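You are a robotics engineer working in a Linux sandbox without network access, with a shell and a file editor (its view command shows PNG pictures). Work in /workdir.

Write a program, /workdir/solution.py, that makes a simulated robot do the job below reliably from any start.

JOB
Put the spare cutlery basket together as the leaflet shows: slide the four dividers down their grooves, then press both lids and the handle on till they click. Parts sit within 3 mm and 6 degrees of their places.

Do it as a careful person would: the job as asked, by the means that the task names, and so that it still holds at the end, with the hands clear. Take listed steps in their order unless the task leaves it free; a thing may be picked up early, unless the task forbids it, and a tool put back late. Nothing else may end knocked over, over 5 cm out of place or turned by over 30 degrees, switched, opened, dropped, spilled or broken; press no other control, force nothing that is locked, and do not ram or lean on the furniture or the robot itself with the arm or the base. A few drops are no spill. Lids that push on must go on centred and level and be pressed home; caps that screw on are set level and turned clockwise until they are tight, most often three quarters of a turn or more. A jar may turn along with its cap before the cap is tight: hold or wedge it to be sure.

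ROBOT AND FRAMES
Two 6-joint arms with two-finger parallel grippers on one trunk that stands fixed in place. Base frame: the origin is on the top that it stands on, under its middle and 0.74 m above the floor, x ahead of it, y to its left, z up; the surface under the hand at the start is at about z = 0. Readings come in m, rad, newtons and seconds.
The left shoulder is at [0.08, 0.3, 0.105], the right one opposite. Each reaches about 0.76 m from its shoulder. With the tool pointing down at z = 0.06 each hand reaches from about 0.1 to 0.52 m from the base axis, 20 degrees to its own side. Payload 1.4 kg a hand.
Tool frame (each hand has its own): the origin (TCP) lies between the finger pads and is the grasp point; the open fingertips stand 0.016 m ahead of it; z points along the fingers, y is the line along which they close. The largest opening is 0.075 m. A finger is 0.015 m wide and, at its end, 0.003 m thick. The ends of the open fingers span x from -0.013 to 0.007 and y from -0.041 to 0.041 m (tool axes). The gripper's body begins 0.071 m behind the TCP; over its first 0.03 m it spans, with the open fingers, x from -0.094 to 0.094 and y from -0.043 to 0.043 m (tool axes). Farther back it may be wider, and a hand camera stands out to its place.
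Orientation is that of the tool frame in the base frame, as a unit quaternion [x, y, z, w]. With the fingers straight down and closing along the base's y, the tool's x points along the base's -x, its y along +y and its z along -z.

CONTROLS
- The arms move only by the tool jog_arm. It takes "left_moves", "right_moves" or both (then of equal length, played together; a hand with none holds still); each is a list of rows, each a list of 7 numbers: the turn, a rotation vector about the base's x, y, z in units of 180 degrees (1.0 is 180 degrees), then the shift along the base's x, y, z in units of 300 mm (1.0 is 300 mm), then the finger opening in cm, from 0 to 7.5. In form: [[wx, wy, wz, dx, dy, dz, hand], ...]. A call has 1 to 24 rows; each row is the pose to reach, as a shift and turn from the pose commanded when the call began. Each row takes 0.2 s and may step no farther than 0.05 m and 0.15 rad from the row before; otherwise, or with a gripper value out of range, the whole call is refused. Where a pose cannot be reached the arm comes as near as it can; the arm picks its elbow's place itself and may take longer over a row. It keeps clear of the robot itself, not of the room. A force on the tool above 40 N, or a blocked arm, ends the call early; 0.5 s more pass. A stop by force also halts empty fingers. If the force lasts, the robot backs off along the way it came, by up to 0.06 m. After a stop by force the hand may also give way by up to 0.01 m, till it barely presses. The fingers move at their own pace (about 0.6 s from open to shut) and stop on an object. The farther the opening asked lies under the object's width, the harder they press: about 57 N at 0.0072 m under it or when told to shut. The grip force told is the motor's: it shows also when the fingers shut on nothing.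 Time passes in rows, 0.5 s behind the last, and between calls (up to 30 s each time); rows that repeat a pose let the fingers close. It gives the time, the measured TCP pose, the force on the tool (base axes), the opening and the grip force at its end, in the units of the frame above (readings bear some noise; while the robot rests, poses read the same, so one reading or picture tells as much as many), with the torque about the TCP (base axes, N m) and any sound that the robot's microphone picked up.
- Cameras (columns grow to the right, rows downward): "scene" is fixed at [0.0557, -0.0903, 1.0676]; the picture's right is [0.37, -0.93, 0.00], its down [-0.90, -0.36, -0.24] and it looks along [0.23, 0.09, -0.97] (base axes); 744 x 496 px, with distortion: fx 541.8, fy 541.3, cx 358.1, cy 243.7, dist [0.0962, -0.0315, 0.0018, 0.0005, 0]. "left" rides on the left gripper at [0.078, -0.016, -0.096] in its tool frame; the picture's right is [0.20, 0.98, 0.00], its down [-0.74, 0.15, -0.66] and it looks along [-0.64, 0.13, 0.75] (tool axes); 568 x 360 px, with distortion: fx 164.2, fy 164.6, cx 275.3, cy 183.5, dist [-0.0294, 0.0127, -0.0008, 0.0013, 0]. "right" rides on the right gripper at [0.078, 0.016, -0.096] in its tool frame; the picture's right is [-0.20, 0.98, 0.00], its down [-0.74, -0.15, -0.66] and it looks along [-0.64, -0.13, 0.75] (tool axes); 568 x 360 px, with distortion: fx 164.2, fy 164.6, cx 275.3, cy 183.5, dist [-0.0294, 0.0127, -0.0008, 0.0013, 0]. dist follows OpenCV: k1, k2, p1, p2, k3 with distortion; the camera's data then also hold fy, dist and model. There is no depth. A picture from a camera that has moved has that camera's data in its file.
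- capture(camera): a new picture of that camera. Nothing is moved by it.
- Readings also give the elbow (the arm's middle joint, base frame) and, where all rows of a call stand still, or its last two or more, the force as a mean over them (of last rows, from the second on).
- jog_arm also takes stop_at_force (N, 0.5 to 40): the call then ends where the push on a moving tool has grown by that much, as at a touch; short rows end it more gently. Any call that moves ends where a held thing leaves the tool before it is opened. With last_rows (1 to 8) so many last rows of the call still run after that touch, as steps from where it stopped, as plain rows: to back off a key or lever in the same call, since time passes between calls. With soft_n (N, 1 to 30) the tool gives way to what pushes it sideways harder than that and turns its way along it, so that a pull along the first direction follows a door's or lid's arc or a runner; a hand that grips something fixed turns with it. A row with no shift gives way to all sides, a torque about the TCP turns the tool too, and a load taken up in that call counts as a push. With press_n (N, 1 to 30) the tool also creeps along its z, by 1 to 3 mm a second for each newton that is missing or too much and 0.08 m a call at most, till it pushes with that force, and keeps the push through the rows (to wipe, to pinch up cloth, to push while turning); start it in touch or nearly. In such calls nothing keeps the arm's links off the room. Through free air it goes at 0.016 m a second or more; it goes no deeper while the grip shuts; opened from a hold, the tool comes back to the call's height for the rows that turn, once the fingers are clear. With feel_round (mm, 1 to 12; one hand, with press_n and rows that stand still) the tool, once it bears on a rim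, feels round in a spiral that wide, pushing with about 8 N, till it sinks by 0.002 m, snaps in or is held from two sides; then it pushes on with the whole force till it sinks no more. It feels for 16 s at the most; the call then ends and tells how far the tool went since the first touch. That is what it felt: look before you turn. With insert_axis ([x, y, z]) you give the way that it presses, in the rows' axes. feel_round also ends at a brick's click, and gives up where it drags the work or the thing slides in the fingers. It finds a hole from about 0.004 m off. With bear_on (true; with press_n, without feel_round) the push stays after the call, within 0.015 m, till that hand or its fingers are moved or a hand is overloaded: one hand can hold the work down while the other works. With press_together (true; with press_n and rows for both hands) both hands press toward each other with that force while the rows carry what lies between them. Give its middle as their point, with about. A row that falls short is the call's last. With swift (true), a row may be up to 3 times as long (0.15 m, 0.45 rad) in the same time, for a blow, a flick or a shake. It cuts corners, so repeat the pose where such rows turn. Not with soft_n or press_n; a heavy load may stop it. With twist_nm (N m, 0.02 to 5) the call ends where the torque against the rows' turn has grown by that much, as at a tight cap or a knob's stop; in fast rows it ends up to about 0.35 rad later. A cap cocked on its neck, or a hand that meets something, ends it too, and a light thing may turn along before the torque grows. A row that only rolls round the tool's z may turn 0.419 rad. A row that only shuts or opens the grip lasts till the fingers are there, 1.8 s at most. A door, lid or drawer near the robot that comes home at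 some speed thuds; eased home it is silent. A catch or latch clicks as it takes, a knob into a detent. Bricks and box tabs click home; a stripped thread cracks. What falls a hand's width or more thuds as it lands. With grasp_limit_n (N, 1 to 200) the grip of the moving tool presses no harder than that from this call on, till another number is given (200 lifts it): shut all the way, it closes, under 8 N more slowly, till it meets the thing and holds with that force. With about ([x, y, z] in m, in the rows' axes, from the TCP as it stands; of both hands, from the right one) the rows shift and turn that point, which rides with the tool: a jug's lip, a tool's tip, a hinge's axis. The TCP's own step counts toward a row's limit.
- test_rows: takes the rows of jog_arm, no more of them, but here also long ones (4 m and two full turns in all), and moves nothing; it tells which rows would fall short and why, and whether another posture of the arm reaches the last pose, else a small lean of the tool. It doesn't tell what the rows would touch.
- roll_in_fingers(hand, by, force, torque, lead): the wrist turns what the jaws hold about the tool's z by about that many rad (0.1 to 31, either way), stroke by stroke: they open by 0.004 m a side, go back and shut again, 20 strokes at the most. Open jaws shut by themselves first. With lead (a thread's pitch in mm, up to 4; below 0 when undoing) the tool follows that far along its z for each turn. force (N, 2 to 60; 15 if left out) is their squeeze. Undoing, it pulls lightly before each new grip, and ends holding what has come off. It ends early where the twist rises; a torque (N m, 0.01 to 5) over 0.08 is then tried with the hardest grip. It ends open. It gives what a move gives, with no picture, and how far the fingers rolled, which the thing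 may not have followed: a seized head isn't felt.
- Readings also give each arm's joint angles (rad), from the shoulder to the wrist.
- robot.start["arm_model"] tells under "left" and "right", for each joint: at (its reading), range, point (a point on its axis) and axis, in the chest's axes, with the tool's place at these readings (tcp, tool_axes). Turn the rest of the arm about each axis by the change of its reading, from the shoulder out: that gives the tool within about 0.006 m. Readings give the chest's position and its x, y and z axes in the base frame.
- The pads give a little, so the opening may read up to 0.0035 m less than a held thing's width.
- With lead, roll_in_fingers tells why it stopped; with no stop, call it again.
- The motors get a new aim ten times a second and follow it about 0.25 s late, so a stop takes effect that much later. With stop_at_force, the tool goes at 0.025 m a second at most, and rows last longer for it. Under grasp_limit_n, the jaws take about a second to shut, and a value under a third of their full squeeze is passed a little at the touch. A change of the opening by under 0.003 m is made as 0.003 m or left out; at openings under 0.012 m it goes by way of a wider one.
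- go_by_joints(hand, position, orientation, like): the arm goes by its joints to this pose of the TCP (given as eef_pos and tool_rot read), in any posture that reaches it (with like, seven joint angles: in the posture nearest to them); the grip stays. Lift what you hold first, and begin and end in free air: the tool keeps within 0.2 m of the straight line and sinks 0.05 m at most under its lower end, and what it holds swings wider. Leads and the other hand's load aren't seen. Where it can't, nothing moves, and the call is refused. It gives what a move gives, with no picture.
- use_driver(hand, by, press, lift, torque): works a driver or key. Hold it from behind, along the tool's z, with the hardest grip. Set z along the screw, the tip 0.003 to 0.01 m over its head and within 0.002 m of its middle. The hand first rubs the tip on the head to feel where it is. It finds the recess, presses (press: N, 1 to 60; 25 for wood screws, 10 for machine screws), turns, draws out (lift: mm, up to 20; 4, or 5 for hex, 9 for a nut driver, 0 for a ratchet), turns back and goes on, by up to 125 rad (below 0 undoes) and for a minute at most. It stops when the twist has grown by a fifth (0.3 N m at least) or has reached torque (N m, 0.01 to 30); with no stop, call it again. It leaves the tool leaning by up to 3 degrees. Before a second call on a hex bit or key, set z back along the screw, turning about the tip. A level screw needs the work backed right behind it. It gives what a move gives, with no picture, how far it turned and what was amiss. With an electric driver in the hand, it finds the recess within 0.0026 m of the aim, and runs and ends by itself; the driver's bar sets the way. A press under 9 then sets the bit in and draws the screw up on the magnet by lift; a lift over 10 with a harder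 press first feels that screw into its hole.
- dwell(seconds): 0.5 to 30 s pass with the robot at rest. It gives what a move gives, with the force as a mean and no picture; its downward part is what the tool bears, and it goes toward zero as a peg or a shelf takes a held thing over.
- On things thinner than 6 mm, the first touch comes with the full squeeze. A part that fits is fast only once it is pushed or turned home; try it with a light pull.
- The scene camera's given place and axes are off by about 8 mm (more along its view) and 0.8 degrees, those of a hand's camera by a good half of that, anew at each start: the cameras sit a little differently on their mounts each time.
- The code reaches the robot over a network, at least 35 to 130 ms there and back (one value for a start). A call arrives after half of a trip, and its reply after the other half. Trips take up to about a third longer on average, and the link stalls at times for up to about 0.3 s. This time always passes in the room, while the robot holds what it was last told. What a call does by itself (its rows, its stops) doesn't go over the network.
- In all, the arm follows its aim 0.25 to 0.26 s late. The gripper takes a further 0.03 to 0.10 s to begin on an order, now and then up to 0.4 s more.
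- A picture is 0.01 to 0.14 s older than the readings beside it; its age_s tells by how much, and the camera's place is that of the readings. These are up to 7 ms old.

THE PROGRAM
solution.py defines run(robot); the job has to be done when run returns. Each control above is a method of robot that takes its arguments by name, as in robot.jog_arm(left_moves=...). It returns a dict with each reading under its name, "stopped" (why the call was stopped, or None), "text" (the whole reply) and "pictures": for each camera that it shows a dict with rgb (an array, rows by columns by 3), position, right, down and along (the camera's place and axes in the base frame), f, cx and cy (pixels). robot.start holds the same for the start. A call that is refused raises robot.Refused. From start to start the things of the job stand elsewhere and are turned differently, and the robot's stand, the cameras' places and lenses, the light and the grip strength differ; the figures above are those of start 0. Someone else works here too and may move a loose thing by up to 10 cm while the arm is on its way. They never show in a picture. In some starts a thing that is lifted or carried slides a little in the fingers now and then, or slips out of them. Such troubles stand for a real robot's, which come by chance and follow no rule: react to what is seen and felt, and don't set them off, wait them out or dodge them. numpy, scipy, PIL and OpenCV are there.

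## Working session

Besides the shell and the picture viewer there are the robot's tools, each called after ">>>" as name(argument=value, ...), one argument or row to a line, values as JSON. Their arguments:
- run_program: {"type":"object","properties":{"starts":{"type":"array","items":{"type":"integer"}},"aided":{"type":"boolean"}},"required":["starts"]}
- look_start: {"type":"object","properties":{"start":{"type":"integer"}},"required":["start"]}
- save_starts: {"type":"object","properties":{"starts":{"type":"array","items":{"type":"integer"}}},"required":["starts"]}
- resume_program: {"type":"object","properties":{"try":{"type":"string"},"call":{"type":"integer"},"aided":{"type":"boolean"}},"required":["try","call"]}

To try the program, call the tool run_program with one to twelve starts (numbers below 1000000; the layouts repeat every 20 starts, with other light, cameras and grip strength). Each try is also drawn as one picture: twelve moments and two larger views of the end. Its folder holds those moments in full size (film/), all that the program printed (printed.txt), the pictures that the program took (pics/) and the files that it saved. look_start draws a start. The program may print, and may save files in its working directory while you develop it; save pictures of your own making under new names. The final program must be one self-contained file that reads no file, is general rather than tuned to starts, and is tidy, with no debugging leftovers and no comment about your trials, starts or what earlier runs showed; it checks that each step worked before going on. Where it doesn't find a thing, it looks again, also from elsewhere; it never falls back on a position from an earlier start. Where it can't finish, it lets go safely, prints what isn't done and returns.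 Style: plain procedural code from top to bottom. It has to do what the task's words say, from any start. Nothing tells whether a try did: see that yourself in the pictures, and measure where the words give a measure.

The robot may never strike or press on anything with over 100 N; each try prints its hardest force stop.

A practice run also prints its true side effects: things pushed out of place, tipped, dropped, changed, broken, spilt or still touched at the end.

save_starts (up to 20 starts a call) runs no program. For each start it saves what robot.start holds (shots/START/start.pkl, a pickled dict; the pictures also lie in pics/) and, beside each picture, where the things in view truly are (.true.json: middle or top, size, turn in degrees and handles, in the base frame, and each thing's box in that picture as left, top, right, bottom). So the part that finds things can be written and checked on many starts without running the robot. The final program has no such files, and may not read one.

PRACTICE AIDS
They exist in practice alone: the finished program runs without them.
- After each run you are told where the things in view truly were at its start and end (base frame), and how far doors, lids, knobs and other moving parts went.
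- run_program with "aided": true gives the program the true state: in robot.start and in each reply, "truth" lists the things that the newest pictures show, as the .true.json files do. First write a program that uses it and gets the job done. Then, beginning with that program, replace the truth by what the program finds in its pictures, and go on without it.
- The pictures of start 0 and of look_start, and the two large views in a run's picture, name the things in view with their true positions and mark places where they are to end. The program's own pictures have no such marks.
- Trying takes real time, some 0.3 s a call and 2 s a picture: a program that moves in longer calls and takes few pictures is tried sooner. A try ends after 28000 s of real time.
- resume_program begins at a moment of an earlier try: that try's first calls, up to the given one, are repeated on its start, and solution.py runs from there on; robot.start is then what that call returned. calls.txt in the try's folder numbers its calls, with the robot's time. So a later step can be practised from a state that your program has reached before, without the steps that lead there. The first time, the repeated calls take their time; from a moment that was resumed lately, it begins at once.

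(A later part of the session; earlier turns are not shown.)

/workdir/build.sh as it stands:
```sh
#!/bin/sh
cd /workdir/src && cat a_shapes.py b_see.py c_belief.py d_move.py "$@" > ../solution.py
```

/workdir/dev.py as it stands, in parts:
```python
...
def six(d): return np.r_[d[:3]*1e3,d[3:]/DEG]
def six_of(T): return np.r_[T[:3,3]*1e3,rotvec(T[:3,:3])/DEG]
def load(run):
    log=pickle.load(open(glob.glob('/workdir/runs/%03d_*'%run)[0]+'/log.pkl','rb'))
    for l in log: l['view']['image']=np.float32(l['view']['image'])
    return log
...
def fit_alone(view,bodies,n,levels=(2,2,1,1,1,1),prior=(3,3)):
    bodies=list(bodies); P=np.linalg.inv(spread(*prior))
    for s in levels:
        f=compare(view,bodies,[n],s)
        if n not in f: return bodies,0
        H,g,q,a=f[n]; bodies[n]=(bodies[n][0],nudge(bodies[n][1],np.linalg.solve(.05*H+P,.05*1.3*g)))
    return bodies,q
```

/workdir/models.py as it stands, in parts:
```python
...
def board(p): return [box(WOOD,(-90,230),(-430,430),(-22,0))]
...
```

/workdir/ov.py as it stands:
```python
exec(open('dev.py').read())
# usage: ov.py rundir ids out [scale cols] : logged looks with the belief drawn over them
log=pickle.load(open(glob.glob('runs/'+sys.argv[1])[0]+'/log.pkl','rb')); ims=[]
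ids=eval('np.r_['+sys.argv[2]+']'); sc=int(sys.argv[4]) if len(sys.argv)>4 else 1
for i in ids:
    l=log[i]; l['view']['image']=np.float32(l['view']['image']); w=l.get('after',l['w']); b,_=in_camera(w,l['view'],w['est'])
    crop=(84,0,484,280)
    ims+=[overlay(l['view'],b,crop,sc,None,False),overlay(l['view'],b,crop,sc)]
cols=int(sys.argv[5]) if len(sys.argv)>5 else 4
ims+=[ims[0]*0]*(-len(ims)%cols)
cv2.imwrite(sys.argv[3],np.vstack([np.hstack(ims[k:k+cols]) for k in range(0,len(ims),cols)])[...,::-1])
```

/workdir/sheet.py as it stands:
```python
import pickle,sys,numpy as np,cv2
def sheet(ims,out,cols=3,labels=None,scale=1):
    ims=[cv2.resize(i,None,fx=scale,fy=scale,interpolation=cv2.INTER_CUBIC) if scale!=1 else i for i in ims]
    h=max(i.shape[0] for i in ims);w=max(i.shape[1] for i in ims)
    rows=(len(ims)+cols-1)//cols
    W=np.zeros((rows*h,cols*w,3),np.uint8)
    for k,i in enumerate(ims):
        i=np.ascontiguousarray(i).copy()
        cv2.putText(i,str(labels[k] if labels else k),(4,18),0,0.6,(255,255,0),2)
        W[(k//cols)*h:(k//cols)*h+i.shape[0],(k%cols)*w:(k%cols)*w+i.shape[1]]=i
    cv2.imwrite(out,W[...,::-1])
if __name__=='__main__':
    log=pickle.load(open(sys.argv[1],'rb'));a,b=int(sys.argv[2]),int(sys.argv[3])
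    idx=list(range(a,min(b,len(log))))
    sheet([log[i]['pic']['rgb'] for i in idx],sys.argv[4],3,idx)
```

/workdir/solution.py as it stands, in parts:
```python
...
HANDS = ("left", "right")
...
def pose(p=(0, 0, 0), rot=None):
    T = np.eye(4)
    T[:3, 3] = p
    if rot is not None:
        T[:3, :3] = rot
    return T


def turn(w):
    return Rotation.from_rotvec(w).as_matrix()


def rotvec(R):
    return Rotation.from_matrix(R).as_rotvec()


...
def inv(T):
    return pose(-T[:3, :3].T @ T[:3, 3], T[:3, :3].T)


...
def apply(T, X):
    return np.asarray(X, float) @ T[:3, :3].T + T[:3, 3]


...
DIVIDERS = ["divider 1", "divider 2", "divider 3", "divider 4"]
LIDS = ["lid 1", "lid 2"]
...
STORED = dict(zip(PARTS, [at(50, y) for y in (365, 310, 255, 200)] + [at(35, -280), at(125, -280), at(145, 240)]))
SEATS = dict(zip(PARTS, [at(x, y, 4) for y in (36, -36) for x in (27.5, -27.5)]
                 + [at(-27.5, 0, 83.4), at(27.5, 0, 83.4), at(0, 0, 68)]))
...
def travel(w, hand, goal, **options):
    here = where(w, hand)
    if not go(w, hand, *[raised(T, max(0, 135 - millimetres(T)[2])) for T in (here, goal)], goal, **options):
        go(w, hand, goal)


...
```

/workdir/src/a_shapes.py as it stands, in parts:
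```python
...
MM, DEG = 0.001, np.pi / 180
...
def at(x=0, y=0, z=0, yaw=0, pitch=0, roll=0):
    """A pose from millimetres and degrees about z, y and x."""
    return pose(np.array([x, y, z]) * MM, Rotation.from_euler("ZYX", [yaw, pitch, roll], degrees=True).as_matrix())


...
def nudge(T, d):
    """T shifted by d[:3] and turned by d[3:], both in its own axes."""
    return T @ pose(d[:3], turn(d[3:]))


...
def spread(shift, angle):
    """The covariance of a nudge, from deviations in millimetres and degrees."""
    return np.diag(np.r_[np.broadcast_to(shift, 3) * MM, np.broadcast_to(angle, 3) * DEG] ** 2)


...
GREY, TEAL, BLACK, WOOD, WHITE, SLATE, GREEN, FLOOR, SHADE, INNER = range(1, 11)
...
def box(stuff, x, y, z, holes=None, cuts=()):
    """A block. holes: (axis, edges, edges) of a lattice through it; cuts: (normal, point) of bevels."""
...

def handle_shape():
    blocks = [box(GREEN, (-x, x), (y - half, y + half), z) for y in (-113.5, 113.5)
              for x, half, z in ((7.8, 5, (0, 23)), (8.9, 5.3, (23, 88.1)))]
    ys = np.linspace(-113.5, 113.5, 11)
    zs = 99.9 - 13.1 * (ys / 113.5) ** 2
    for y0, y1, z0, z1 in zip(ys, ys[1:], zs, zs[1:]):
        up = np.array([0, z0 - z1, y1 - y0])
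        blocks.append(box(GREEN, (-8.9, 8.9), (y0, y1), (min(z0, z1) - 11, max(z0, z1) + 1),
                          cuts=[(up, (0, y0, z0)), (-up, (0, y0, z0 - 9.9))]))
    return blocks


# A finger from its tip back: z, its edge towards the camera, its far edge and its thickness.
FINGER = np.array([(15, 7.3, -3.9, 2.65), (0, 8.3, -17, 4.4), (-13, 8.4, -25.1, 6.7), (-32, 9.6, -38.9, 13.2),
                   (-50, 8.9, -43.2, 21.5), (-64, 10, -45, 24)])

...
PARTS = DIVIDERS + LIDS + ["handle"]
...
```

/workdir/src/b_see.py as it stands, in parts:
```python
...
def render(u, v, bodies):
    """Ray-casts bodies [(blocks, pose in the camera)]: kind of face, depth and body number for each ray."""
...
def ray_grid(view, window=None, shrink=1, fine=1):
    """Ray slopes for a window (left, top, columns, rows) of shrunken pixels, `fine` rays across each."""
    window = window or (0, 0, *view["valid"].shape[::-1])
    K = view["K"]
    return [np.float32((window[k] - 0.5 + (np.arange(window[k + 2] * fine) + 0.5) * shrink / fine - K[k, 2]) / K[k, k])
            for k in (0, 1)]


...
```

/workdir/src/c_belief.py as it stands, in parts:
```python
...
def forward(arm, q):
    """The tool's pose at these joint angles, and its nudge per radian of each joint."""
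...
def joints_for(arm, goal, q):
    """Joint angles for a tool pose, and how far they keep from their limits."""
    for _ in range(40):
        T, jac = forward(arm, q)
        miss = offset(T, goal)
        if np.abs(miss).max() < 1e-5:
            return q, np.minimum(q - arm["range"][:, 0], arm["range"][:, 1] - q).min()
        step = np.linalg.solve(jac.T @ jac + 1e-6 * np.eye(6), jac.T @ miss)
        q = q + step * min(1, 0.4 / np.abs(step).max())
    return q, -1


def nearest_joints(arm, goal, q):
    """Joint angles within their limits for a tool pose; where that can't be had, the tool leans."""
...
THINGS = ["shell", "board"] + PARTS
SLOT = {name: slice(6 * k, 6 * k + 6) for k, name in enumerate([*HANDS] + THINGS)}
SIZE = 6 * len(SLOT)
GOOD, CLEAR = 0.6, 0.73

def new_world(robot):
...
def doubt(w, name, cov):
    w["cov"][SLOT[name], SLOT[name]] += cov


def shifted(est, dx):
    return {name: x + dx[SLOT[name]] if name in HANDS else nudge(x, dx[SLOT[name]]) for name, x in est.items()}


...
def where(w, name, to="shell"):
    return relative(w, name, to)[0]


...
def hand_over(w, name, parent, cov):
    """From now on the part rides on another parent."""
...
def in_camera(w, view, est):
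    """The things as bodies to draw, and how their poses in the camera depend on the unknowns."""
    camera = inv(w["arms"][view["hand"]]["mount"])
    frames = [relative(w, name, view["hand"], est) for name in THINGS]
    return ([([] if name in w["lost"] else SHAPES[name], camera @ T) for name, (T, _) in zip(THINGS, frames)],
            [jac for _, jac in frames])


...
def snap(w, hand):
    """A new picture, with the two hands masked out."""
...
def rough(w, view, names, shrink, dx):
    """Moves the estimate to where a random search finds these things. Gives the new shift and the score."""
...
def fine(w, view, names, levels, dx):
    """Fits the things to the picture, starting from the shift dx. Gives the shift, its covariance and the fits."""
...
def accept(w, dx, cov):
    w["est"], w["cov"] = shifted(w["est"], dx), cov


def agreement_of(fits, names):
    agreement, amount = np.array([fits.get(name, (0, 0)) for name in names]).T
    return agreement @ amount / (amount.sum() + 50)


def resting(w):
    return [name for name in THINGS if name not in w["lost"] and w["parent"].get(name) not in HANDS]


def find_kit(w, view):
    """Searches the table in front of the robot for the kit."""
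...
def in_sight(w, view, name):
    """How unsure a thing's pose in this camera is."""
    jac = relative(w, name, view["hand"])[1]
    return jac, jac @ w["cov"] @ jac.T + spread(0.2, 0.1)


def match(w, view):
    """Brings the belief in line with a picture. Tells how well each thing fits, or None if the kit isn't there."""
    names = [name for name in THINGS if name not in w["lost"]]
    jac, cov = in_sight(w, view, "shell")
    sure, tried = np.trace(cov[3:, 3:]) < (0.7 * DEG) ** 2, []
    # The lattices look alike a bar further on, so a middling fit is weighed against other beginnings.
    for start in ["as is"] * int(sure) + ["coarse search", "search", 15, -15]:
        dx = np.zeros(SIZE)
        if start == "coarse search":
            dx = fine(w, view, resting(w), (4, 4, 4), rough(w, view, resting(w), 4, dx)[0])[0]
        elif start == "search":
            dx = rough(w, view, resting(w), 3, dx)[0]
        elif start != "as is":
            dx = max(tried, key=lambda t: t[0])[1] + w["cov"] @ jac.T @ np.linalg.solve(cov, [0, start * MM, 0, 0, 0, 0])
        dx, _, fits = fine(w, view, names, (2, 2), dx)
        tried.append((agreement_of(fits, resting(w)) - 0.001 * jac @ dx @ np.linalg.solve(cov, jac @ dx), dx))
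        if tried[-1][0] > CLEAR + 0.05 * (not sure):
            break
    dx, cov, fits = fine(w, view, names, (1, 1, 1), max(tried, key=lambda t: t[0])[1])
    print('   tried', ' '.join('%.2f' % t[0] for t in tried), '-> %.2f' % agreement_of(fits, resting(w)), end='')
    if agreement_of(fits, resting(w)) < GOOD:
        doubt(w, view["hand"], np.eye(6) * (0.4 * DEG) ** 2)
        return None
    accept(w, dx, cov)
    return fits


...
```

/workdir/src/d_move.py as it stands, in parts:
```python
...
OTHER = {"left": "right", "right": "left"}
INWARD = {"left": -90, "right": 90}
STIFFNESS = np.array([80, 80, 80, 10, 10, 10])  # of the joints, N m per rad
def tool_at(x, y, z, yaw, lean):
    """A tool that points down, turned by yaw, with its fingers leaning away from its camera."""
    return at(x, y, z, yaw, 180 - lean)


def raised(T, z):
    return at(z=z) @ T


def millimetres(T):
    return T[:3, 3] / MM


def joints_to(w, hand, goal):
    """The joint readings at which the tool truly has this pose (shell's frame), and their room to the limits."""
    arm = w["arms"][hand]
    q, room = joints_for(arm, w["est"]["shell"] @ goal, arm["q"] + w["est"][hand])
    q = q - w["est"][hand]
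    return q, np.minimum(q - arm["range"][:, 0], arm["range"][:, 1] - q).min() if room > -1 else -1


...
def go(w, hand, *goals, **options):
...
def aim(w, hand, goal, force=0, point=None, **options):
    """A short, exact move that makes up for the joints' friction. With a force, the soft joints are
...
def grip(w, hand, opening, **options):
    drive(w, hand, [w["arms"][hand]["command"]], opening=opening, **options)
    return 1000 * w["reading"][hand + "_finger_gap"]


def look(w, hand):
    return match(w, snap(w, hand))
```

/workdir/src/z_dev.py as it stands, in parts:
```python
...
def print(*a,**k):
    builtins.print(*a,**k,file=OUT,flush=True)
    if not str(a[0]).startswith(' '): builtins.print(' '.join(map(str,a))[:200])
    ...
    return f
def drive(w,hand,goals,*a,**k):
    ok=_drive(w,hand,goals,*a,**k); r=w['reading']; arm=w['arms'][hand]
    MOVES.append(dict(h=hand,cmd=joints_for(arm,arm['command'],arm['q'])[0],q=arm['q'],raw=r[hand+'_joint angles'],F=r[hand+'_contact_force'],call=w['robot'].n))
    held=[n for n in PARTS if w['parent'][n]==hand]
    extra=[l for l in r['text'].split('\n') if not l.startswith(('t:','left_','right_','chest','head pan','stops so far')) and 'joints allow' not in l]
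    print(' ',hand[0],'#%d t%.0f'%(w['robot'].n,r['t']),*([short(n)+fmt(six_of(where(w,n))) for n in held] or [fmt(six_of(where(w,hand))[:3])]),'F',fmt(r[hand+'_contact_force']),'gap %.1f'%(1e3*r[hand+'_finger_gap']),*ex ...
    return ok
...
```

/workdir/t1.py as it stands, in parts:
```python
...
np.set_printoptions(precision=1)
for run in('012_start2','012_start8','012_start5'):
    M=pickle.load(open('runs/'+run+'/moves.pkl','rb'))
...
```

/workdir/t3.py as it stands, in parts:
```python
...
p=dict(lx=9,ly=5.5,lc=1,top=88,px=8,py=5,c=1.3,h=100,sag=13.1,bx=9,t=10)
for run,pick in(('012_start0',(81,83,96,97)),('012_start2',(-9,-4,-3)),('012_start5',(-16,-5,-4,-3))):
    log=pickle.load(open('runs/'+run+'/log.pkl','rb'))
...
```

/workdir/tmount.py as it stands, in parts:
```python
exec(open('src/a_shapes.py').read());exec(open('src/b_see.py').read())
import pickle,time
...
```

```bash
cd /workdir && python3 - <<'EOF'
import pickle,numpy as np
s=pickle.load(open('shots/0/start.pkl','rb'))
np.set_printoptions(precision=3,suppress=True)
m=s['arm_model']['left']
for k in m: print(k,np.array(m[k]))
print(s.keys())
EOF
cat shots/0/pics/*scene.true.json | head -c 1500
```

```text
at [0.007 0.45  0.    1.323 1.395 1.567 0.008]
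range [[-2.583  3.019]
 [-1.536  2.059]
 [ 0.     0.   ]
 [ 0.035  3.054]
 [-1.536  1.536]
 [ 0.035  3.107]
 [-2.059  2.059]]
point [[ 0.06   0.3   -0.041]
 [ 0.08   0.3    0.   ]
 [ 0.08   0.3    0.   ]
 [ 0.195  0.299  0.238]
 [ 0.447  0.297  0.247]
 [ 0.484  0.297  0.172]
 [ 0.444  0.297  0.138]]
axis [[ 0.     0.    -1.   ]
 [ 0.007  1.     0.   ]
 [ 0.     0.     0.   ]
 [ 0.007  1.     0.   ]
 [ 0.007  1.     0.   ]
 [ 1.    -0.007 -0.026]
 [ 0.026  0.004  1.   ]]
slides [False False False False False False False]
tcp [0.397 0.296 0.008]
tool_axes [[-1.    -0.001  0.026]
 [-0.001  1.    -0.004]
 [-0.026 -0.004 -1.   ]]
dict_keys(['stopped', 'text', 't', 'left_eef_pos', 'left_tool_rot', 'left_contact_force', 'left_wrist_torque', 'left_finger_gap', 'left_grip_force', 'left_joint angles', 'left_elbow', 'right_eef_pos', 'right_tool_rot', 'right_contact_force', 'right_wrist_torque', 'right_finger_gap', 'right_grip_force', 'right_joint angles', 'right_elbow', 'chest position', 'chest axes', 'pictures', 'arm_model'])
{"time_s": 0.0, "things": [{"name": "basket divider", "centre": [0.343, 0.135, 0.061], "size": [0.004, 0.049, 0.078], "yaw": -90.0, "tilt": 0, "foot_top_z": [0.022, 0.1], "box": [292, 176, 307, 212]}, {"name": "basket divider", "centre": [0.343, 0.19, 0.061], "size": [0.004, 0.049, 0.078], "yaw": -90.0, "tilt": 0, "foot_top_z": [0.022, 0.1], "box": [265, 166, 281, 201]}, {"name": "basket divider", "centre": [0.343, 0.245, 0.061], "size": [0.004, 0.049, 0.078], "yaw": -90.0, "tilt": 0, "foot_top_z": [0.022, 0.1], "box": [238, 156, 256, 191]}, {"name": "basket divider", "centre": [0.343, 0.3, 0.061], "size": [0.004, 0.049, 0.078], "yaw": -90.0, "tilt": 0, "foot_top_z": [0.022, 0.1], "box": [211, 146, 231, 181]}, {"name": "grid lid", "centre": [0.328, -0.345, 0.035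], "size": [0.206, 0.054, 0.026], "yaw": -90.0, "tilt": 0, "foot_top_z": [0.022, 0.048], "box": [473, 261, 570, 324]}, {"name": "grid lid", "centre": [0.418, -0.345, 0.035], "size": [0.206, 0.054, 0.026], "yaw": -90.0, "tilt": 0, "foot_top_z": [0.022, 0.048], "box": [487, 219, 555, 268]}, {"name": "bow handle", "centre": [0.438, 0.175, 0.073], "size": [0.24, 0.019, 0.102], "yaw": -90.0, "tilt": 0, "foot_top_z": [0.022, 0.124], "box": [239, 110, 357, 175]}, {"name": "basket shell", "centre": [0.293, -0.065, 0.067], "size": [0.244, 0.112, 0.09], "yaw": -90.0, "tilt": 0, "foot_top_z": [0.022, 0.112], "box": [323, 200, 454, 303]}, {"name": "basket kit board", "centre": [0.363, -0.065, 0.022], "size": [0.86, 0.32, 0.044], "
```

```bash
cd /workdir && cp -r src src_012 && python3 - <<'EOF'
import re
a=open('src/a_shapes.py').read()
old=a[a.index('def handle_shape():'):a.index('# A finger from its tip back')]
new='''def handle_shape():
    blocks = [box(GREEN, (-x, x), (y - half, y + half), z,
                  cuts=[((a, 1.01 * b, 0), (a * (x - 1.9), y + b * half, 0)) for a in (-1, 1) for b in (-1, 1)])
              for y in (-113.5, 113.5) for x, half, z in ((8.1, 5.4, (0, 23)), (9, 6.1, (23, 88.7)))]
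    ys = np.linspace(-113.5, 113.5, 11)
    zs = 101.6 - 12.4 * (ys / 113.5) ** 2
    for y0, y1, z0, z1 in zip(ys, ys[1:], zs, zs[1:]):
        up = np.array([0, z0 - z1, y1 - y0]) / np.hypot(z0 - z1, y1 - y0)
        blocks.append(box(GREEN, (-9.1, 9.1), (y0, y1), (min(z0, z1) - 12, max(z0, z1) + 1),
                          cuts=[(s * up + [0.97 * a, 0, 0], (6.7 * a, y0, z0 - 11 * (s < 0)))
                                for s in (1, -1) for a in (0, -1, 1)]))
    return blocks


'''
open('src/a_shapes.py','w').write(a.replace(old,new))
EOF
cat > t4.py <<'EOF'
exec(open('dev.py').read())
n=THINGS.index('handle')
for run,pick in(('012_start2',range(89,111)),('012_start0',range(83,100))):
    log=pickle.load(open('runs/'+run+'/log.pkl','rb'))
    for i in pick:
        l=log[i]; l['view']['image']=np.float32(l['view']['image']); w=l['after']; b,_=in_camera(w,l['view'],w['est'])
        b2,q=fit_alone(l['view'],b,n,prior=(3,3)); print(i,l['h'][0],'%.2f'%q,end='; ')
    print()
EOF
python3 t4.py; python3 ov.py 012_start2 104,105 v/a.png 2 2
```

```text
89 l 0.94; 90 l 0.96; 91 l 0.96; 92 r 0.80; 93 l 0.33; 94 l 0.90; 95 r 0.87; 96 l 0.28; 97 r 0.88; 98 l 0.22; 99 r 0.82; 100 l 0.29; 101 r 0.81; 102 l 0.94; 103 r 0.86; 104 l 0.89; 105 r 0.86; 106 l 0.89; 107 r 0.90; 108 l 0.87; 109 r 0.91; 110 l 0.90; 
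83 l 0.62; 84 l 0.63; 85 l 0.54; 86 r 0.80; 87 l 0.65; 88 l 0.66; 89 r 0.85; 90 l 0.44; 91 r 0.84; 92 l 0.43; 93 r 0.82; 94 l 0.69; 95 r 0.88; 96 l 0.69; 97 r 0.88; 98 l 0.68; 99 r 0.85; 
```

View /workdir/v/a.png

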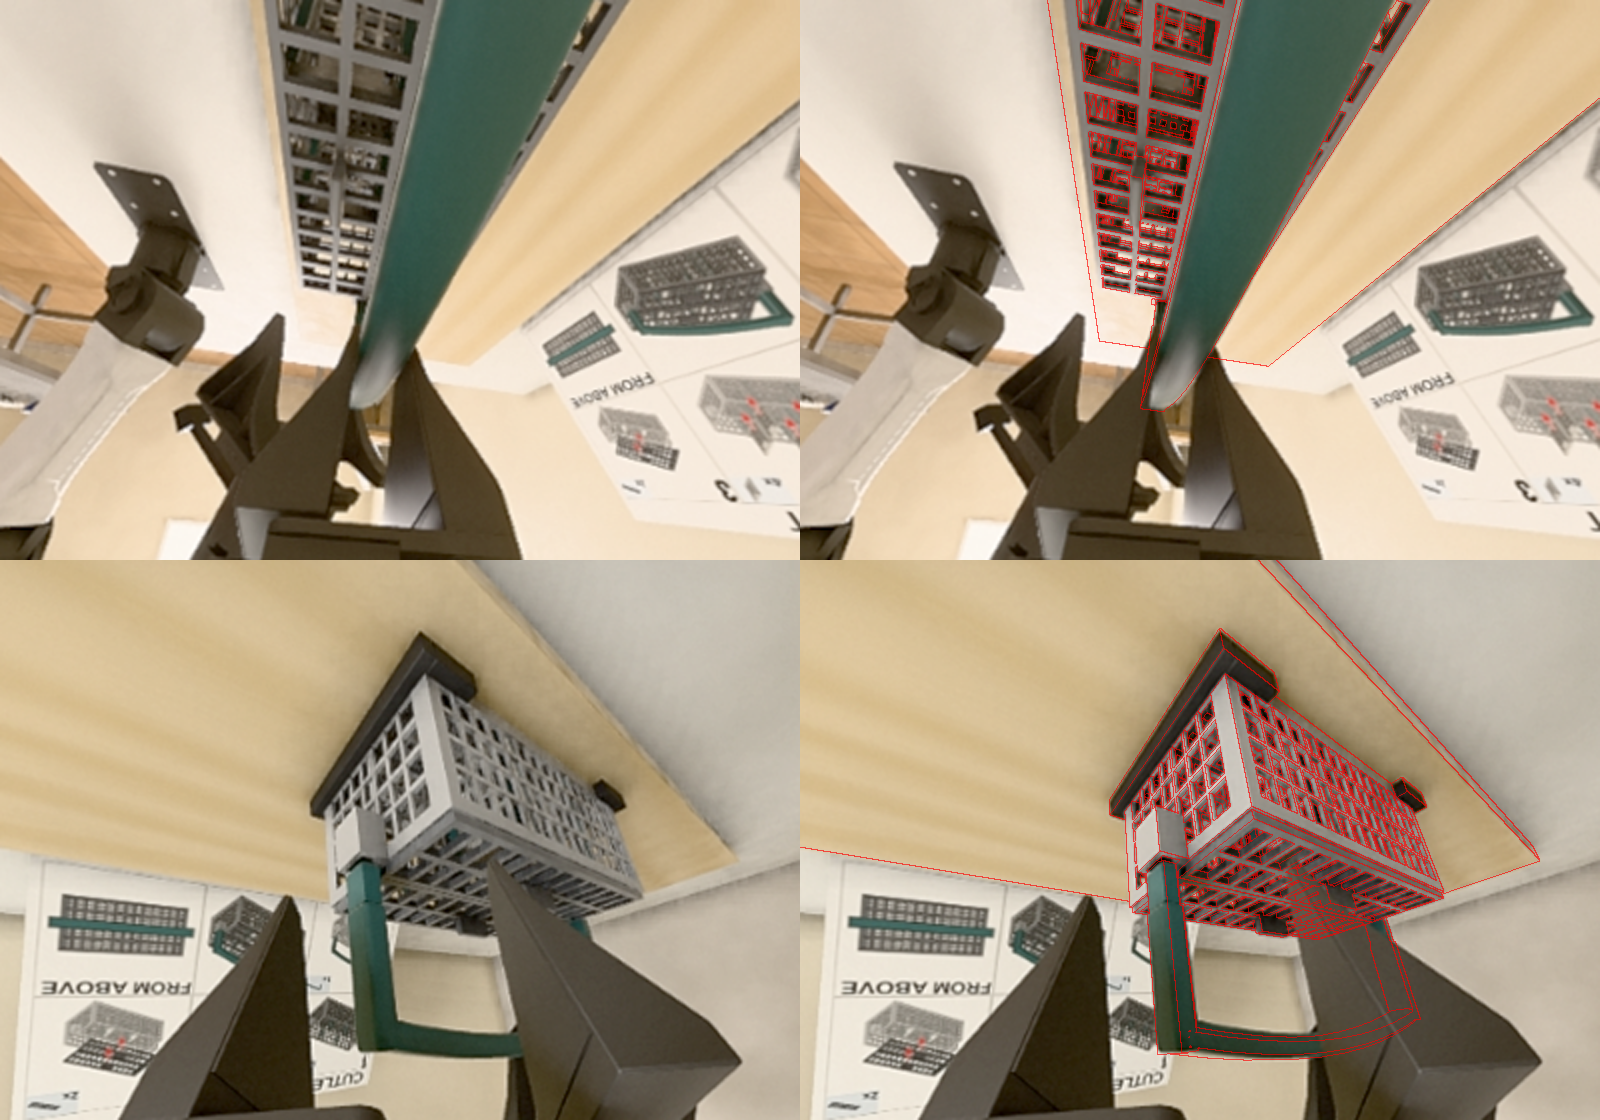

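```bash
cd /workdir && python3 - <<'EOF'
c=open('src/c_belief.py').read()

c=c.replace('''def shifted(est, dx):''','''def assume(w, name, T, cov):
    """Starts afresh from a guess at a thing's pose on its parent."""
    w["est"][name] = T
    w["cov"][SLOT[name]] = w["cov"][:, SLOT[name]] = 0
    doubt(w, name, cov)


def shifted(est, dx):''')

old=c[c.index('def match(w, view):'):]
new='''def kit_agreement(w, fits):
    """How well the things at rest fit, leaving out one part that plainly isn't there."""
    names = resting(w)
    astray = [name for name in names if name in PARTS and fits[name][0] < 0.4]
    return max(agreement_of(fits, [name for name in names if name != out]) for out in [None] + astray)


def match(w, view):
    """Brings the belief in line with a picture. Tells how well each thing fits, or None if the kit isn't there."""
    names = [name for name in THINGS if name not in w["lost"]]
    jac, cov = in_sight(w, view, "shell")
    sure, tried = np.trace(cov[3:, 3:]) < (0.7 * DEG) ** 2, []
    # The lattices look alike a bar further on, so a middling fit is weighed against other beginnings.
    for start in ["as is"] * int(sure) + ["coarse search", "search", 15, -15]:
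        dx = np.zeros(SIZE)
        if start == "coarse search":
            doubt(w, view["hand"], np.eye(6) * (0.4 * sure * DEG) ** 2)
            jac, cov = in_sight(w, view, "shell")
            dx = fine(w, view, resting(w), (4, 4, 4), rough(w, view, resting(w), 4, dx)[0])[0]
        elif start == "search":
            dx = rough(w, view, resting(w), 3, dx)[0]
        elif start != "as is":
            dx = max(tried, key=lambda t: t[0])[1] + w["cov"] @ jac.T @ np.linalg.solve(cov, [0, start * MM, 0, 0, 0, 0])
        dx, _, fits = fine(w, view, names, (2, 2), dx)
        tried.append((kit_agreement(w, fits) - 0.001 * jac @ dx @ np.linalg.solve(cov, jac @ dx), dx))
        if tried[-1][0] > CLEAR + 0.05 * (not sure):
            break
    dx, cov, fits = fine(w, view, names, (1, 1, 1), max(tried, key=lambda t: t[0])[1])
    print('   tried', ' '.join('%.2f' % t[0] for t in tried), '-> %.2f' % kit_agreement(w, fits), end='') #DEV
    if kit_agreement(w, fits) < GOOD:
        doubt(w, view["hand"], np.eye(6) * (0.4 * DEG) ** 2)
        return None
    accept(w, dx, cov)
    return fits


def refit(w, view, name, quality, unsure, cov):
    """Searches for a part, with more doubt about one unknown. Keeps what fits plainly better; gives the quality."""
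    before, tried = w["cov"].copy(), []
    doubt(w, unsure, cov)
    for shrink in (3, 2):
        dx = rough(w, view, [name], shrink, np.zeros(SIZE))[0]
        dx, after, fits = fine(w, view, [name], (2, 2, 2, 1, 1, 1), dx)
        tried.append((fits[name][0] * (fits[name][1] > 150), dx, after))
        print('   refit', name, unsure, '%.2f -> %.2f/%d' % (quality, *fits[name]), fmt(six(dx[SLOT[name]]))) #DEV
        if tried[-1][0] > SURE:
            break
    best, dx, after = max(tried, key=lambda t: t[0])
    if best > max(GOOD + 0.05, quality + 0.06):
        accept(w, dx, after)
        return best
    w["cov"] = before
    return quality


def search(w, view, name, places):
    """Searches a picture for a lost part, from each of these poses with its covariance."""
    label, _, _ = render(*ray_grid(view), in_camera(w, view, w["est"])[0])
    bare = dict(view, valid=view["valid"] & np.isin(label // 6, (0, WOOD)))
    w["lost"].remove(name)
    known, guesses, found = (w["est"].copy(), w["cov"].copy()), [], []
    for T, cov in places:
        assume(w, name, T, cov)
        dx, score = rough(w, bare, [name], 3, np.zeros(SIZE))
        guesses.append((score, nudge(T, dx[SLOT[name]]), cov))
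    for score, T, cov in sorted(guesses, key=lambda t: -t[0])[:8]:
        assume(w, name, T, cov / 4)
        found.append((refit(w, view, name, 0, name, spread(0.5, 0.5)), w["est"], w["cov"]))
        print('   guess %.2f' % score, fmt(six_of(T)), '%.2f' % found[-1][0], fmt(six_of(w["est"][name]))) #DEV
        w["est"], w["cov"] = known[0].copy(), known[1].copy()
    quality, est, cov = max(found, key=lambda t: t[0])
    if quality > CLEAR:
        w["est"], w["cov"] = est, cov
    else:
        w["lost"].add(name)
    return quality > CLEAR
'''
c=c.replace(old,new).replace('GOOD, CLEAR = 0.6, 0.73','GOOD, CLEAR, SURE = 0.6, 0.73, 0.84')
open('src/c_belief.py','w').write(c)
EOF
cat >> dev.py <<'EOF'
def fmt(v): return '['+' '.join('%.1f'%x for x in v)+']'
EOF
cat > t5.py <<'EOF'
exec(open('dev.py').read())
for run in('012_start7','012_start1'):
    log=pickle.load(open('runs/'+run+'/log.pkl','rb'))
    l=log[-3]; v=l['view']; v['image']=np.float32(v['image']); w=l['w']
    f=match(w,v); print(f and f['lid 1'])
    w['lost'].add('lid 1'); t=time.time()
    c=millimetres(w['est']['lid 1'])
    places=[(at(c[0]+x,c[1]+y,0,yaw),spread((25,25,0.3),(0.3,0.3,18))) for x in range(-90,91,60) for y in range(-90,91,60) for yaw in (0,45,90,135)]
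    print(search(w,v,'lid 1',places),time.time()-t)
EOF
python3 t5.py | grep -v refit
```

```text
   tried 0.64 0.70 0.63 0.64 -> 0.81(np.float64(0.05718053095487559), np.int64(5198))
   guess 0.64 [-51.2 -104.7 -0.2 0.3 -0.0 68.1] 0.00 [-51.2 -104.7 -0.2 0.3 -0.0 68.1]
   guess 0.58 [-40.6 -287.0 -0.0 -0.4 -0.4 -13.4] 0.87 [-41.3 -285.2 0.2 -0.3 -0.5 -13.6]
   guess 0.56 [130.1 -197.0 -0.1 0.1 0.0 93.8] 0.00 [130.1 -197.0 -0.1 0.1 0.0 93.8]
   guess 0.54 [-44.3 -285.5 -0.1 0.1 0.2 -17.5] 0.87 [-41.4 -285.1 0.1 -0.3 -0.5 -13.6]
   guess 0.52 [3.6 -133.2 -0.1 0.0 0.2 85.6] 0.00 [3.6 -133.2 -0.1 0.0 0.2 85.6]
   guess 0.52 [-40.7 -286.7 -0.4 0.3 0.1 -14.4] 0.87 [-41.3 -285.1 0.1 -0.3 -0.5 -13.6]
   guess 0.52 [-41.5 -284.3 -0.2 -0.0 -0.0 -14.6] 0.87 [-41.3 -285.1 0.1 -0.3 -0.5 -13.6]
   guess 0.52 [-42.3 -288.3 -0.2 -0.1 0.6 166.5] 0.87 [-41.3 -285.2 0.2 -0.8 0.5 166.4]
True 50.50045728683472
   tried 0.73 0.65 0.66 0.68 -> 0.83(np.float64(0.09299353025262876), np.int64(5303))
   guess 0.58 [-40.3 -233.9 0.1 -0.2 0.1 -177.2] 0.81 [-36.7 -233.7 0.2 0.1 -0.1 -177.9]
   guess 0.55 [-33.3 -232.9 -0.3 0.2 -0.1 0.7] 0.81 [-36.7 -233.7 0.1 -0.1 -0.1 2.1]
   guess 0.54 [-36.7 -233.4 -0.1 0.1 -0.1 1.6] 0.81 [-36.7 -233.7 0.1 -0.1 -0.1 2.1]
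   guess 0.54 [-36.9 -186.8 -0.1 0.1 -0.3 0.9] 0.00 [-36.9 -186.8 -0.1 0.1 -0.3 0.9]
   guess 0.53 [127.9 -194.2 -0.1 0.0 0.1 92.2] 0.00 [127.9 -194.2 -0.1 0.0 0.1 92.2]
   guess 0.53 [-34.4 -248.9 -0.1 0.5 -0.5 1.1] 0.81 [-36.7 -233.7 0.1 -0.0 -0.1 2.1]
   guess 0.51 [-34.6 -233.6 0.1 0.0 -0.2 1.1] 0.81 [-36.7 -233.7 0.2 -0.1 -0.1 2.1]
   guess 0.51 [-39.2 -235.6 0.0 -0.2 0.4 -177.1] 0.81 [-36.7 -233.7 0.2 0.1 -0.1 -177.9]
True 55.41597294807434
```

```bash
cd /workdir && python3 - <<'EOF'
c=open('src/c_belief.py').read()
c=c.replace('''        if np.abs(miss).max() < 1e-5:
            return q,''','''        if np.abs(miss).max() < 1e-5:
            q = (q + np.pi) % (2 * np.pi) - np.pi
            return q,''')
open('src/c_belief.py','w').write(c)
d=open('src/d_move.py').read()
old=d[d.index('def joints_to('):d.index('def drive(')]
new='''def posture(w, hand, goal):
    """The true joint angles for a tool pose in the shell's frame, from the present or else the usual posture."""
    arm = w["arms"][hand]
    q, room = joints_for(arm, w["est"]["shell"] @ goal, arm["q"] + w["est"][hand])
    if room < 0:
        q, room = max((q, room), joints_for(arm, w["est"]["shell"] @ goal, arm["zero"]), key=lambda t: t[1])
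    return q, room > -1


def joints_to(w, hand, goal):
    """The joint readings at which the tool truly has this pose, and their room to the limits."""
    (q, reached), limits = posture(w, hand, goal), w["arms"][hand]["range"]
    q = q - w["est"][hand]
    return q, np.minimum(q - limits[:, 0], limits[:, 1] - q).min() if reached else -1


def as_read(w, hand, goal):
    """What the robot will read when the tool truly has this pose."""
    arm, placed = w["arms"][hand], w["est"]["shell"] @ goal
    q, reached = posture(w, hand, goal)
    q = nearest_joints(arm, placed, q if reached else arm["q"])
    return forward(arm, q - w["est"][hand])[0] @ inv(forward(arm, q)[0]) @ placed


def halfway(w, hand, one, other):
    """The pose between two others, turned the way round that the wrist allows."""
    spin = rotvec(one[:3, :3].T @ other[:3, :3])
    angle = np.linalg.norm(spin) + 1e-9
    ways = [pose((one[:3, 3] + other[:3, 3]) / 2, one[:3, :3] @ turn(spin * share))
            for share in [0.5] + [0.5 - np.pi / angle] * int(angle > 2)]
    return max(ways, key=lambda T: joints_to(w, hand, T)[1])


'''
d=d.replace(old,new)
d=d[:d.index('def look(w, hand):')]+'''def travel(w, hand, goal, height=135, **options):
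    """Moves the tool up to a height that clears the kit, across and down."""
    start, end = (raised(T, max(0, height - millimetres(T)[2])) for T in (where(w, hand), goal))
    if not go(w, hand, start, halfway(w, hand, start, end), end, goal, **options):
        go(w, hand, goal)


def park(w, hand, height=135):
    goal = tool_at(0, SIDE[hand] * 310, max(180, height), -SIDE[hand] * 60, 30)
    if np.linalg.norm(millimetres(where(w, hand)) - millimetres(goal)) > 40:
        travel(w, hand, goal, height, opening=75)


def look(w, hand):
    return match(w, snap(w, hand))
'''
d=d.replace('INWARD = {"left": -90, "right": 90}','SIDE = {"left": 1, "right": -1}')
open('src/d_move.py','w').write(d)
EOF
cat > src/e_job.py <<'EOF'

# ---------------------------------------------------------------- the job

# For each kind of part: the hand that takes it, where, how wide it is there and how hard it is held; its poses
# on the seat (from above) while it is lined up and while it enters; how low and how near its feet then have to be;
# the ways in which it may lie on the board.
DIVIDER = dict(hand="left", holds=[(0, 0, 75)], lean=25, opening=66, width=49, squeeze=25, feet=[(-24, 0, 0), (24, 0, 0)],
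               hover=[at(z=96), at(z=89)], entry=[at(z=84), at(z=79), at(z=73), at(z=64)], entered=70, play=4,
               rests=[at(0, 39, 2, roll=90), at(0, -39, 2, roll=-90), at()])
LID = dict(hand="right", holds=[(0, 0, 30.5)], lean=15, opening=30, width=5, squeeze=200, feet=[(0, -97, 0), (0, 97, 0)],
           hover=[at(y=2.5, z=20, roll=1.7), at(y=2.5, z=12.5, roll=1.7)],
           entry=[at(y=2.5, z=9, roll=1.7), at(y=2.5, z=5.5, roll=1.7), at(y=-0.8, z=5, roll=1.7),
                  at(y=-0.8, z=2.5, roll=0.5), at(y=-0.3, z=-1)], entered=4.6, play=4, rests=[at()])
HANDLE = dict(hand="left", holds=[(0, 40, 99.5), (0, 15, 101)], lean=28, opening=45, width=18, squeeze=200,
              feet=[(0, -113, 0), (0, 113, 0)], hover=[at(z=33), at(z=25.5)],
              entry=[at(z=21), at(z=17), at(z=12), at(z=6)], entered=15, play=9,
              rests=[at(-50, 0, 9.1, pitch=90), at(50, 0, 9.1, pitch=-90), at()])
KINDS = {**dict.fromkeys(DIVIDERS, DIVIDER), **dict.fromkeys(LIDS, LID), "handle": HANDLE}


class Setback(Exception):
    """A step didn't come off; the part is looked for and taken anew."""


def survey(w):
    """Raises both hands and looks for the kit, from further places if need be."""
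    for hand in HANDS:
        x, y, _ = millimetres(w["arms"][hand]["command"])
        drive(w, hand, [tool_at(x, y, 145, 0, 8), tool_at(x, y, 200, 0, 25)])
    for x, y, z, yaw in ((300, 200, 230, 55), (260, 130, 250, 35), (330, 260, 230, 75)):
        for hand in HANDS:
            drive(w, hand, [tool_at(x, SIDE[hand] * y, z, -SIDE[hand] * yaw, 30)])
        for hand in HANDS:
            if find_kit(w, snap(w, hand)):
                look(w, OTHER[hand])
                return True
    return False


def locate(w, name):
    """Looks for a part that isn't where it was: round its last place first, then all over the board."""
    kind, last = KINDS[name], millimetres(where(w, name))[:2]
    spots = sorted(((x, y) for x in (0, 130) for y in range(-360, 361, 120)), key=lambda s: np.linalg.norm(s - last))
    for x, y in [np.clip(last, (0, -360), (130, 360))] + spots:
        hand = kind["hand"] if abs(y) < 130 else "left" if y > 0 else "right"
        park(w, OTHER[hand])
        travel(w, hand, tool_at(x, y, 175, -SIDE[hand] * 75, 0), opening=75)
        view = snap(w, hand)
        match(w, view)
        places = [(at(x + a, y + b, 0, yaw) @ rest, spread(25, 0) * np.outer(*[np.r_[1 - abs(rest[2, :3]), 0, 0, 0]] * 2)
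                   + spread(0.5, 0.5 + 18 * abs(rest[2, :3])))
                  for a in range(-90, 91, 60) for b in range(-90, 91, 60) for yaw in (0, 45, 90, 135) for rest in kind["rests"]]
        if search(w, view, name, places):
            print("FOUND", name, six_of(where(w, name))) #DEV
            return
        print("NOT FOUND", name) #DEV
        raise Setback("dev stop") #DEV
    raise Setback("it is nowhere to be seen")


def spot(w, name, hand, *doubts):
    """Looks at a part; if it fits badly, searches for it with each of these doubts. Gives the quality of the fit."""
    view = snap(w, hand)
    fits = match(w, view)
    quality = fits[name][0] * (fits[name][1] > 150) if fits else 0
    for unsure, cov in doubts:
        if quality < SURE:
            quality = refit(w, view, name, quality, unsure, cov)
    return quality


def lose(w, name, reason):
    """The part's pose is no longer known."""
    if w["parent"][name] != "shell":
        hand_over(w, name, "shell", 0)
    w["lost"].add(name)
    raise Setback(reason)


def choose_hold(w, name, place):
    """The tool's pose on the part that leaves the joints most room where it lies and at its seat."""
    kind, tried = KINDS[name], []
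    hand = kind["hand"]
    for yaw in (0, 180):
        lying = where(w, name) @ at(yaw=yaw)
        for lean in range(10, 41, 3):
            hold = tool_at(*place, -SIDE[hand] * 90, lean)
            here, there = (min(joints_to(w, hand, raised(T, z) @ hold)[1] for z in (0, 25))
                           for T in (lying, SEATS[name] @ kind["entry"][-1]))
            facing = -SIDE[hand] * (lying @ hold)[1, 2]
            tried.append((min(there, 0.15) + 0.4 * min(here, 0.15) + 0.1 * facing - 0.003 * abs(lean - kind["lean"]),
                          yaw, hold, lying, lean, here, there))
    _, yaw, hold, lying, *more = max(tried, key=lambda t: t[0])
    print(' ', name, 'hold', place, yaw, more) #DEV
    if yaw:
        assume(w, name, lying, spread(2, 1))
    return hold


def fetch(w, name, place):
    kind = KINDS[name]
    hand, hold = kind["hand"], choose_hold(w, name, place)
    park(w, OTHER[hand])
    travel(w, hand, raised(where(w, name) @ hold, 50), opening=kind["opening"])
    for height in (22, 0, 0):
        if spot(w, name, hand, (name, spread((3, 3, 0.5), 3)), (name, spread((8, 12, 0.5), (1, 1, 6)))) < GOOD + 0.05:
            lose(w, name, "it isn't where it was")
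        aim(w, hand, raised(where(w, name) @ hold, height))
    if abs(grip(w, hand, 0, grasp_limit_n=kind["squeeze"]) - kind["width"]) > 3:
        grip(w, hand, kind["opening"])
        raise Setback("the fingers missed it")
    hand_over(w, name, hand, spread((1, 0.7, 0.5), 1))
    # The pads square the part up and centre it.
    tool = where(w, hand, name)
    tool[:3, :3] = turn(np.cross(tool[:3, 1], hold[:3, 1])) @ tool[:3, :3]
    tool[:3, 3] -= hold[:3, 1] * ((tool[:3, 3] - hold[:3, 3]) @ hold[:3, 1])
    w["est"][name] = inv(tool)
    check(w, name)


def holder(w, name):
    """The hand that holds the part, if it still does."""
    hand = w["parent"][name]
    if abs(1000 * w["reading"][hand + "_finger_gap"] - KINDS[name]["width"]) > 3:
        lose(w, name, "it slipped out of the fingers")
    return hand


def check(w, name, watched=False):
    """Looks at a part in the fingers, and finds it again if it has slid; the other hand may look too."""
    hand = holder(w, name)
    quality = spot(w, name, hand, (name, spread(1.5, 2)), (name, spread(6, 9)))
    if watched:
        quality = min(quality, spot(w, name, OTHER[hand], (hand, np.eye(6) * (0.6 * DEG) ** 2)))
    if quality < GOOD + 0.05: print("UNSEEN", name, quality) #DEV
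    return quality > GOOD + 0.05


def steer(w, name, goal, **options):
    """Brings the held part to a pose."""
    hand = holder(w, name)
    return aim(w, hand, goal @ where(w, hand, name), **options)


def feet(name, T):
    return apply(T, np.array(KINDS[name]["feet"]) * MM) / MM


def has_entered(w, name):
    kind, T = KINDS[name], inv(SEATS[name]) @ where(w, name)
    off = min((feet(name, T @ at(yaw=yaw)) - kind["feet"] for yaw in (0, 180)), key=np.linalg.norm)
    return T[2, 2] > 0.97 and off[:, 2].max() < kind["entered"] and np.abs(off[:, :2]).max() < kind["play"]


def carry(w, name):
    """Lifts the part clear of everything and brings it over its seat."""
    hand, over = holder(w, name), raised(SEATS[name], 112 - millimetres(SEATS[name])[2])
    go(w, hand, raised(where(w, hand), 32), step=12)
    check(w, name)
    end = over @ where(w, hand, name)
    start = raised(where(w, hand), max(0, millimetres(end)[2] - millimetres(where(w, hand))[2]))
    go(w, hand, start, halfway(w, hand, start, end))
    check(w, name)
    go(w, hand, over @ where(w, hand, name))
    check(w, name)


def enter(w, name):
    """Lines the held part up over its seat and lowers it in; if it catches on the rim, it tries a little aside."""
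    kind, seat, watched = KINDS[name], SEATS[name], name == "handle"
    if watched:
        travel(w, "right", tool_at(-55, -125, 140, 48, 35), opening=0)
    for x, y in ((0, 0), (0, 0), (0.8, 0), (-0.8, 0), (0, 1), (0, -1), (0, 0)):
        steer(w, name, seat @ at(x, y) @ kind["hover"][0])
        check(w, name, watched)
        goal = seat @ at(x, y) @ kind["hover"][1]
        for _ in range(6):
            steer(w, name, goal)
            seen = check(w, name, watched)
            if seen and np.abs((feet(name, where(w, name)) - feet(name, goal)) * [1, 0.7, 0.4]).max() < 0.7:
                break
        for T in kind["entry"]:
            steer(w, name, seat @ at(x, y) @ T)
            if millimetres(where(w, name))[2] > millimetres(seat @ T)[2] + 6:
                break
        check(w, name, watched)
        if has_entered(w, name):
            return
        print("CAUGHT", name, (feet(name, where(w, name)) - feet(name, seat)).round(1).tolist()) #DEV
        hand = holder(w, name)
        go(w, hand, raised(where(w, hand), max(0, 96 - millimetres(where(w, name))[2])), step=8)
    raise Setback("it wouldn't go in")


def let_go(w, name, opening):
    hand = w["parent"][name]
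    hand_over(w, name, "shell", spread(0.5, 0.5))
    grip(w, hand, opening)
    go(w, hand, raised(where(w, hand), 30))


def slide_home(w, name):
    hand = holder(w, name)
    for z in (50, 34):
        steer(w, name, raised(SEATS[name], z))
    let_go(w, name, 60)
    assume(w, name, SEATS[name], spread((0.5, 0.5, 2), 0.5))
    quality = spot(w, name, hand, (name, spread((0.5, 0.5, 15), 0.5)))
    print(' ', name, 'home', quality, six_of(where(w, name))) #DEV


def press_home(w, name, snaps):
    hand, seat = holder(w, name), SEATS[name]
    goal = seat @ where(w, hand, name)
    for force in (6, 11, 16, 21, 26, 30, 34):
        aim(w, hand, goal, force, seat[:3, 3])
        if w["snaps"] > snaps:
            break
    aim(w, hand, goal, 1)
    doubt(w, hand, np.eye(6) * (0.3 * DEG) ** 2)
    check(w, name)
    print(' ', name, 'snaps', w["snaps"] - snaps, force) #DEV
    let_go(w, name, KINDS[name]["opening"])
    look(w, hand)
    if w["snaps"] == snaps:
        raise Setback("it didn't click")


def fit(w, name):
    """Puts one part in its place, starting anew after a setback."""
    kind = KINDS[name]
    for attempt in range(4):
        try:
            if name in w["lost"]:
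                locate(w, name)
            snaps, inside = w["snaps"], has_entered(w, name)
            fetch(w, name, kind["holds"][-1 if inside else 0])
            if not inside:
                carry(w, name)
                enter(w, name)
            if name in DIVIDERS:
                slide_home(w, name)
            else:
                press_home(w, name, snaps)
            doubt(w, "board", spread((0.4, 0.4, 0), (0, 0, 0.1)))
            return True
        except Setback as setback:
            print(f"{name}: {setback}")
            if w["parent"][name] in HANDS or "dev" in str(setback) or name not in LIDS and name in w["lost"]: #DEV
                if name in w["lost"] and "dev" not in str(setback): #DEV
                    try: locate(w, name) #DEV
                    except Setback: pass #DEV
                return False #DEV
    return False


def run(robot):
    w = new_world(robot)
    if not survey(w):
        print("The kit wasn't found; nothing is done.")
        return
    for name in PARTS:
        if not fit(w, name):
            print("Not done:", ", ".join(PARTS[PARTS.index(name):]))
            break
    for hand in HANDS[::-1]:
        park(w, hand, 200)
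EOF
./build.sh e_job.py z_dev.py && python3 -c "import ast;ast.parse(open('solution.py').read())" && cat > t6.py <<'EOF'
exec(open('dev.py').read()); exec(open('src/e_job.py').read())
log=pickle.load(open('runs/012_start2/log.pkl','rb')); w=log[1]['after']
for h in HANDS: w['est'][h]*=0
for sx in(243,293):
  for sy in(-115,-65,35):
    w['est']['shell']=at(sx,sy,22); print(sx,sy)
    for n in('divider 1','divider 4','lid 2','handle'):
        w['est'][n]=STORED[n]; choose_hold(w,n,KINDS[n]['holds'][0])
    for p in(at(-60,-280),at(-50,-330,0,30),at(-50,-230,0,-30),at(35,-320,0,40)):
        w['est']['lid 1']=p; choose_hold(w,'lid 1',LID['holds'][0])
    print('obs',joints_to(w,'right',tool_at(-55, -125, 140, 48, 35))[1])
EOF
python3 t6.py | sed 's/np.float64//g; s/\([0-9]\.[0-9][0-9]\)[0-9]*/\1/g; s/hold ([^)]*)//' | paste -sd' ' | sed 's/obs \([-0-9.]*\)/obs \1\n/g; s/   */ /g'
```

```text
243 -115 divider 1 0 [25, (0.24), (0.22)] divider 4 0 [28, (0.55), (0.22)] lid 2 0 [16, (0.16), (0.24)] handle 0 [28, (0.25), (0.20)] lid 1 180 [13, (0.41), (0.22)] lid 1 180 [13, (0.56), (0.22)] lid 1 0 [16, (0.28), (0.26)] lid 1 180 [13, (0.60), (0.22)] obs 0.27
 243 -65 divider 1 0 [25, (0.15), (0.28)] divider 4 0 [25, (0.45), (0.26)] lid 2 0 [16, (0.32), (0.26)] handle 0 [28, (0.18), (0.25)] lid 1 0 [13, (0.16), (0.25)] lid 1 180 [13, (0.48), (0.25)] lid 1 0 [16, (0.34), (0.29)] lid 1 180 [13, (0.57), (0.25)] obs 0.43
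 243 35 divider 1 0 [19, (0.01), (0.18)] divider 4 0 [25, (0.27), (0.35)] lid 2 0 [16, (0.42), (0.20)] handle 0 [28, (0.00), (0.20)] lid 1 0 [16, (0.31), (0.27)] lid 1 180 [13, (0.32), (0.20)] lid 1 0 [16, (0.53), (0.27)] lid 1 180 [13, (0.50), (0.20)] obs 0.62
 293 -115 divider 1 0 [28, (0.24), (0.18)] divider 4 0 [31, (0.53), (0.21)] lid 2 0 [16, (0.20), (0.21)] handle 0 [31, (0.18), (0.19)] lid 1 180 [13, (0.45), (0.21)] lid 1 180 [13, (0.58), (0.21)] lid 1 0 [16, (0.40), (0.25)] lid 1 180 [13, (0.59), (0.21)] obs 0.39
 293 -65 divider 1 0 [25, (0.16), (0.19)] divider 4 0 [25, (0.41), (0.17)] lid 2 0 [16, (0.28), (0.21)] handle 0 [28, (0.10), (0.17)] lid 1 0 [16, (0.20), (0.27)] lid 1 180 [13, (0.54), (0.22)] lid 1 0 [16, (0.45), (0.27)] lid 1 180 [13, (0.58), (0.22)] obs 0.52
 293 35 divider 1 0 [25, (0.01), (0.21)] divider 4 0 [25, (0.27), (0.30)] lid 2 0 [19, (0.37), (0.18)] handle 0 [28, (-0.05), (0.16)] lid 1 0 [16, (0.39), (0.21)] lid 1 180 [16, (0.44), (0.21)] lid 1 0 [16, (0.58), (0.21)] lid 1 180 [16, (0.55), (0.21)] obs 0.68
```

```bash
cd /workdir && python3 - <<'EOF'
e=open('src/e_job.py').read()
old=e[e.index('        places = [(at(x + a'):e.index('        if search(w, view')]
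new='''        places = [(at(x + a, y + b, 0, yaw) @ rest, spread(25.5 - 25 * abs(rest[2, :3]), 0.5 + 18 * abs(rest[2, :3])))
                  for a in range(-90, 91, 60) for b in range(-90, 91, 60) for yaw in (0, 45, 90, 135) for rest in kind["rests"]]
'''
open('src/e_job.py','w').write(e.replace(old,new))
EOF
./build.sh e_job.py z_dev.py
```

```text
(no output)
```

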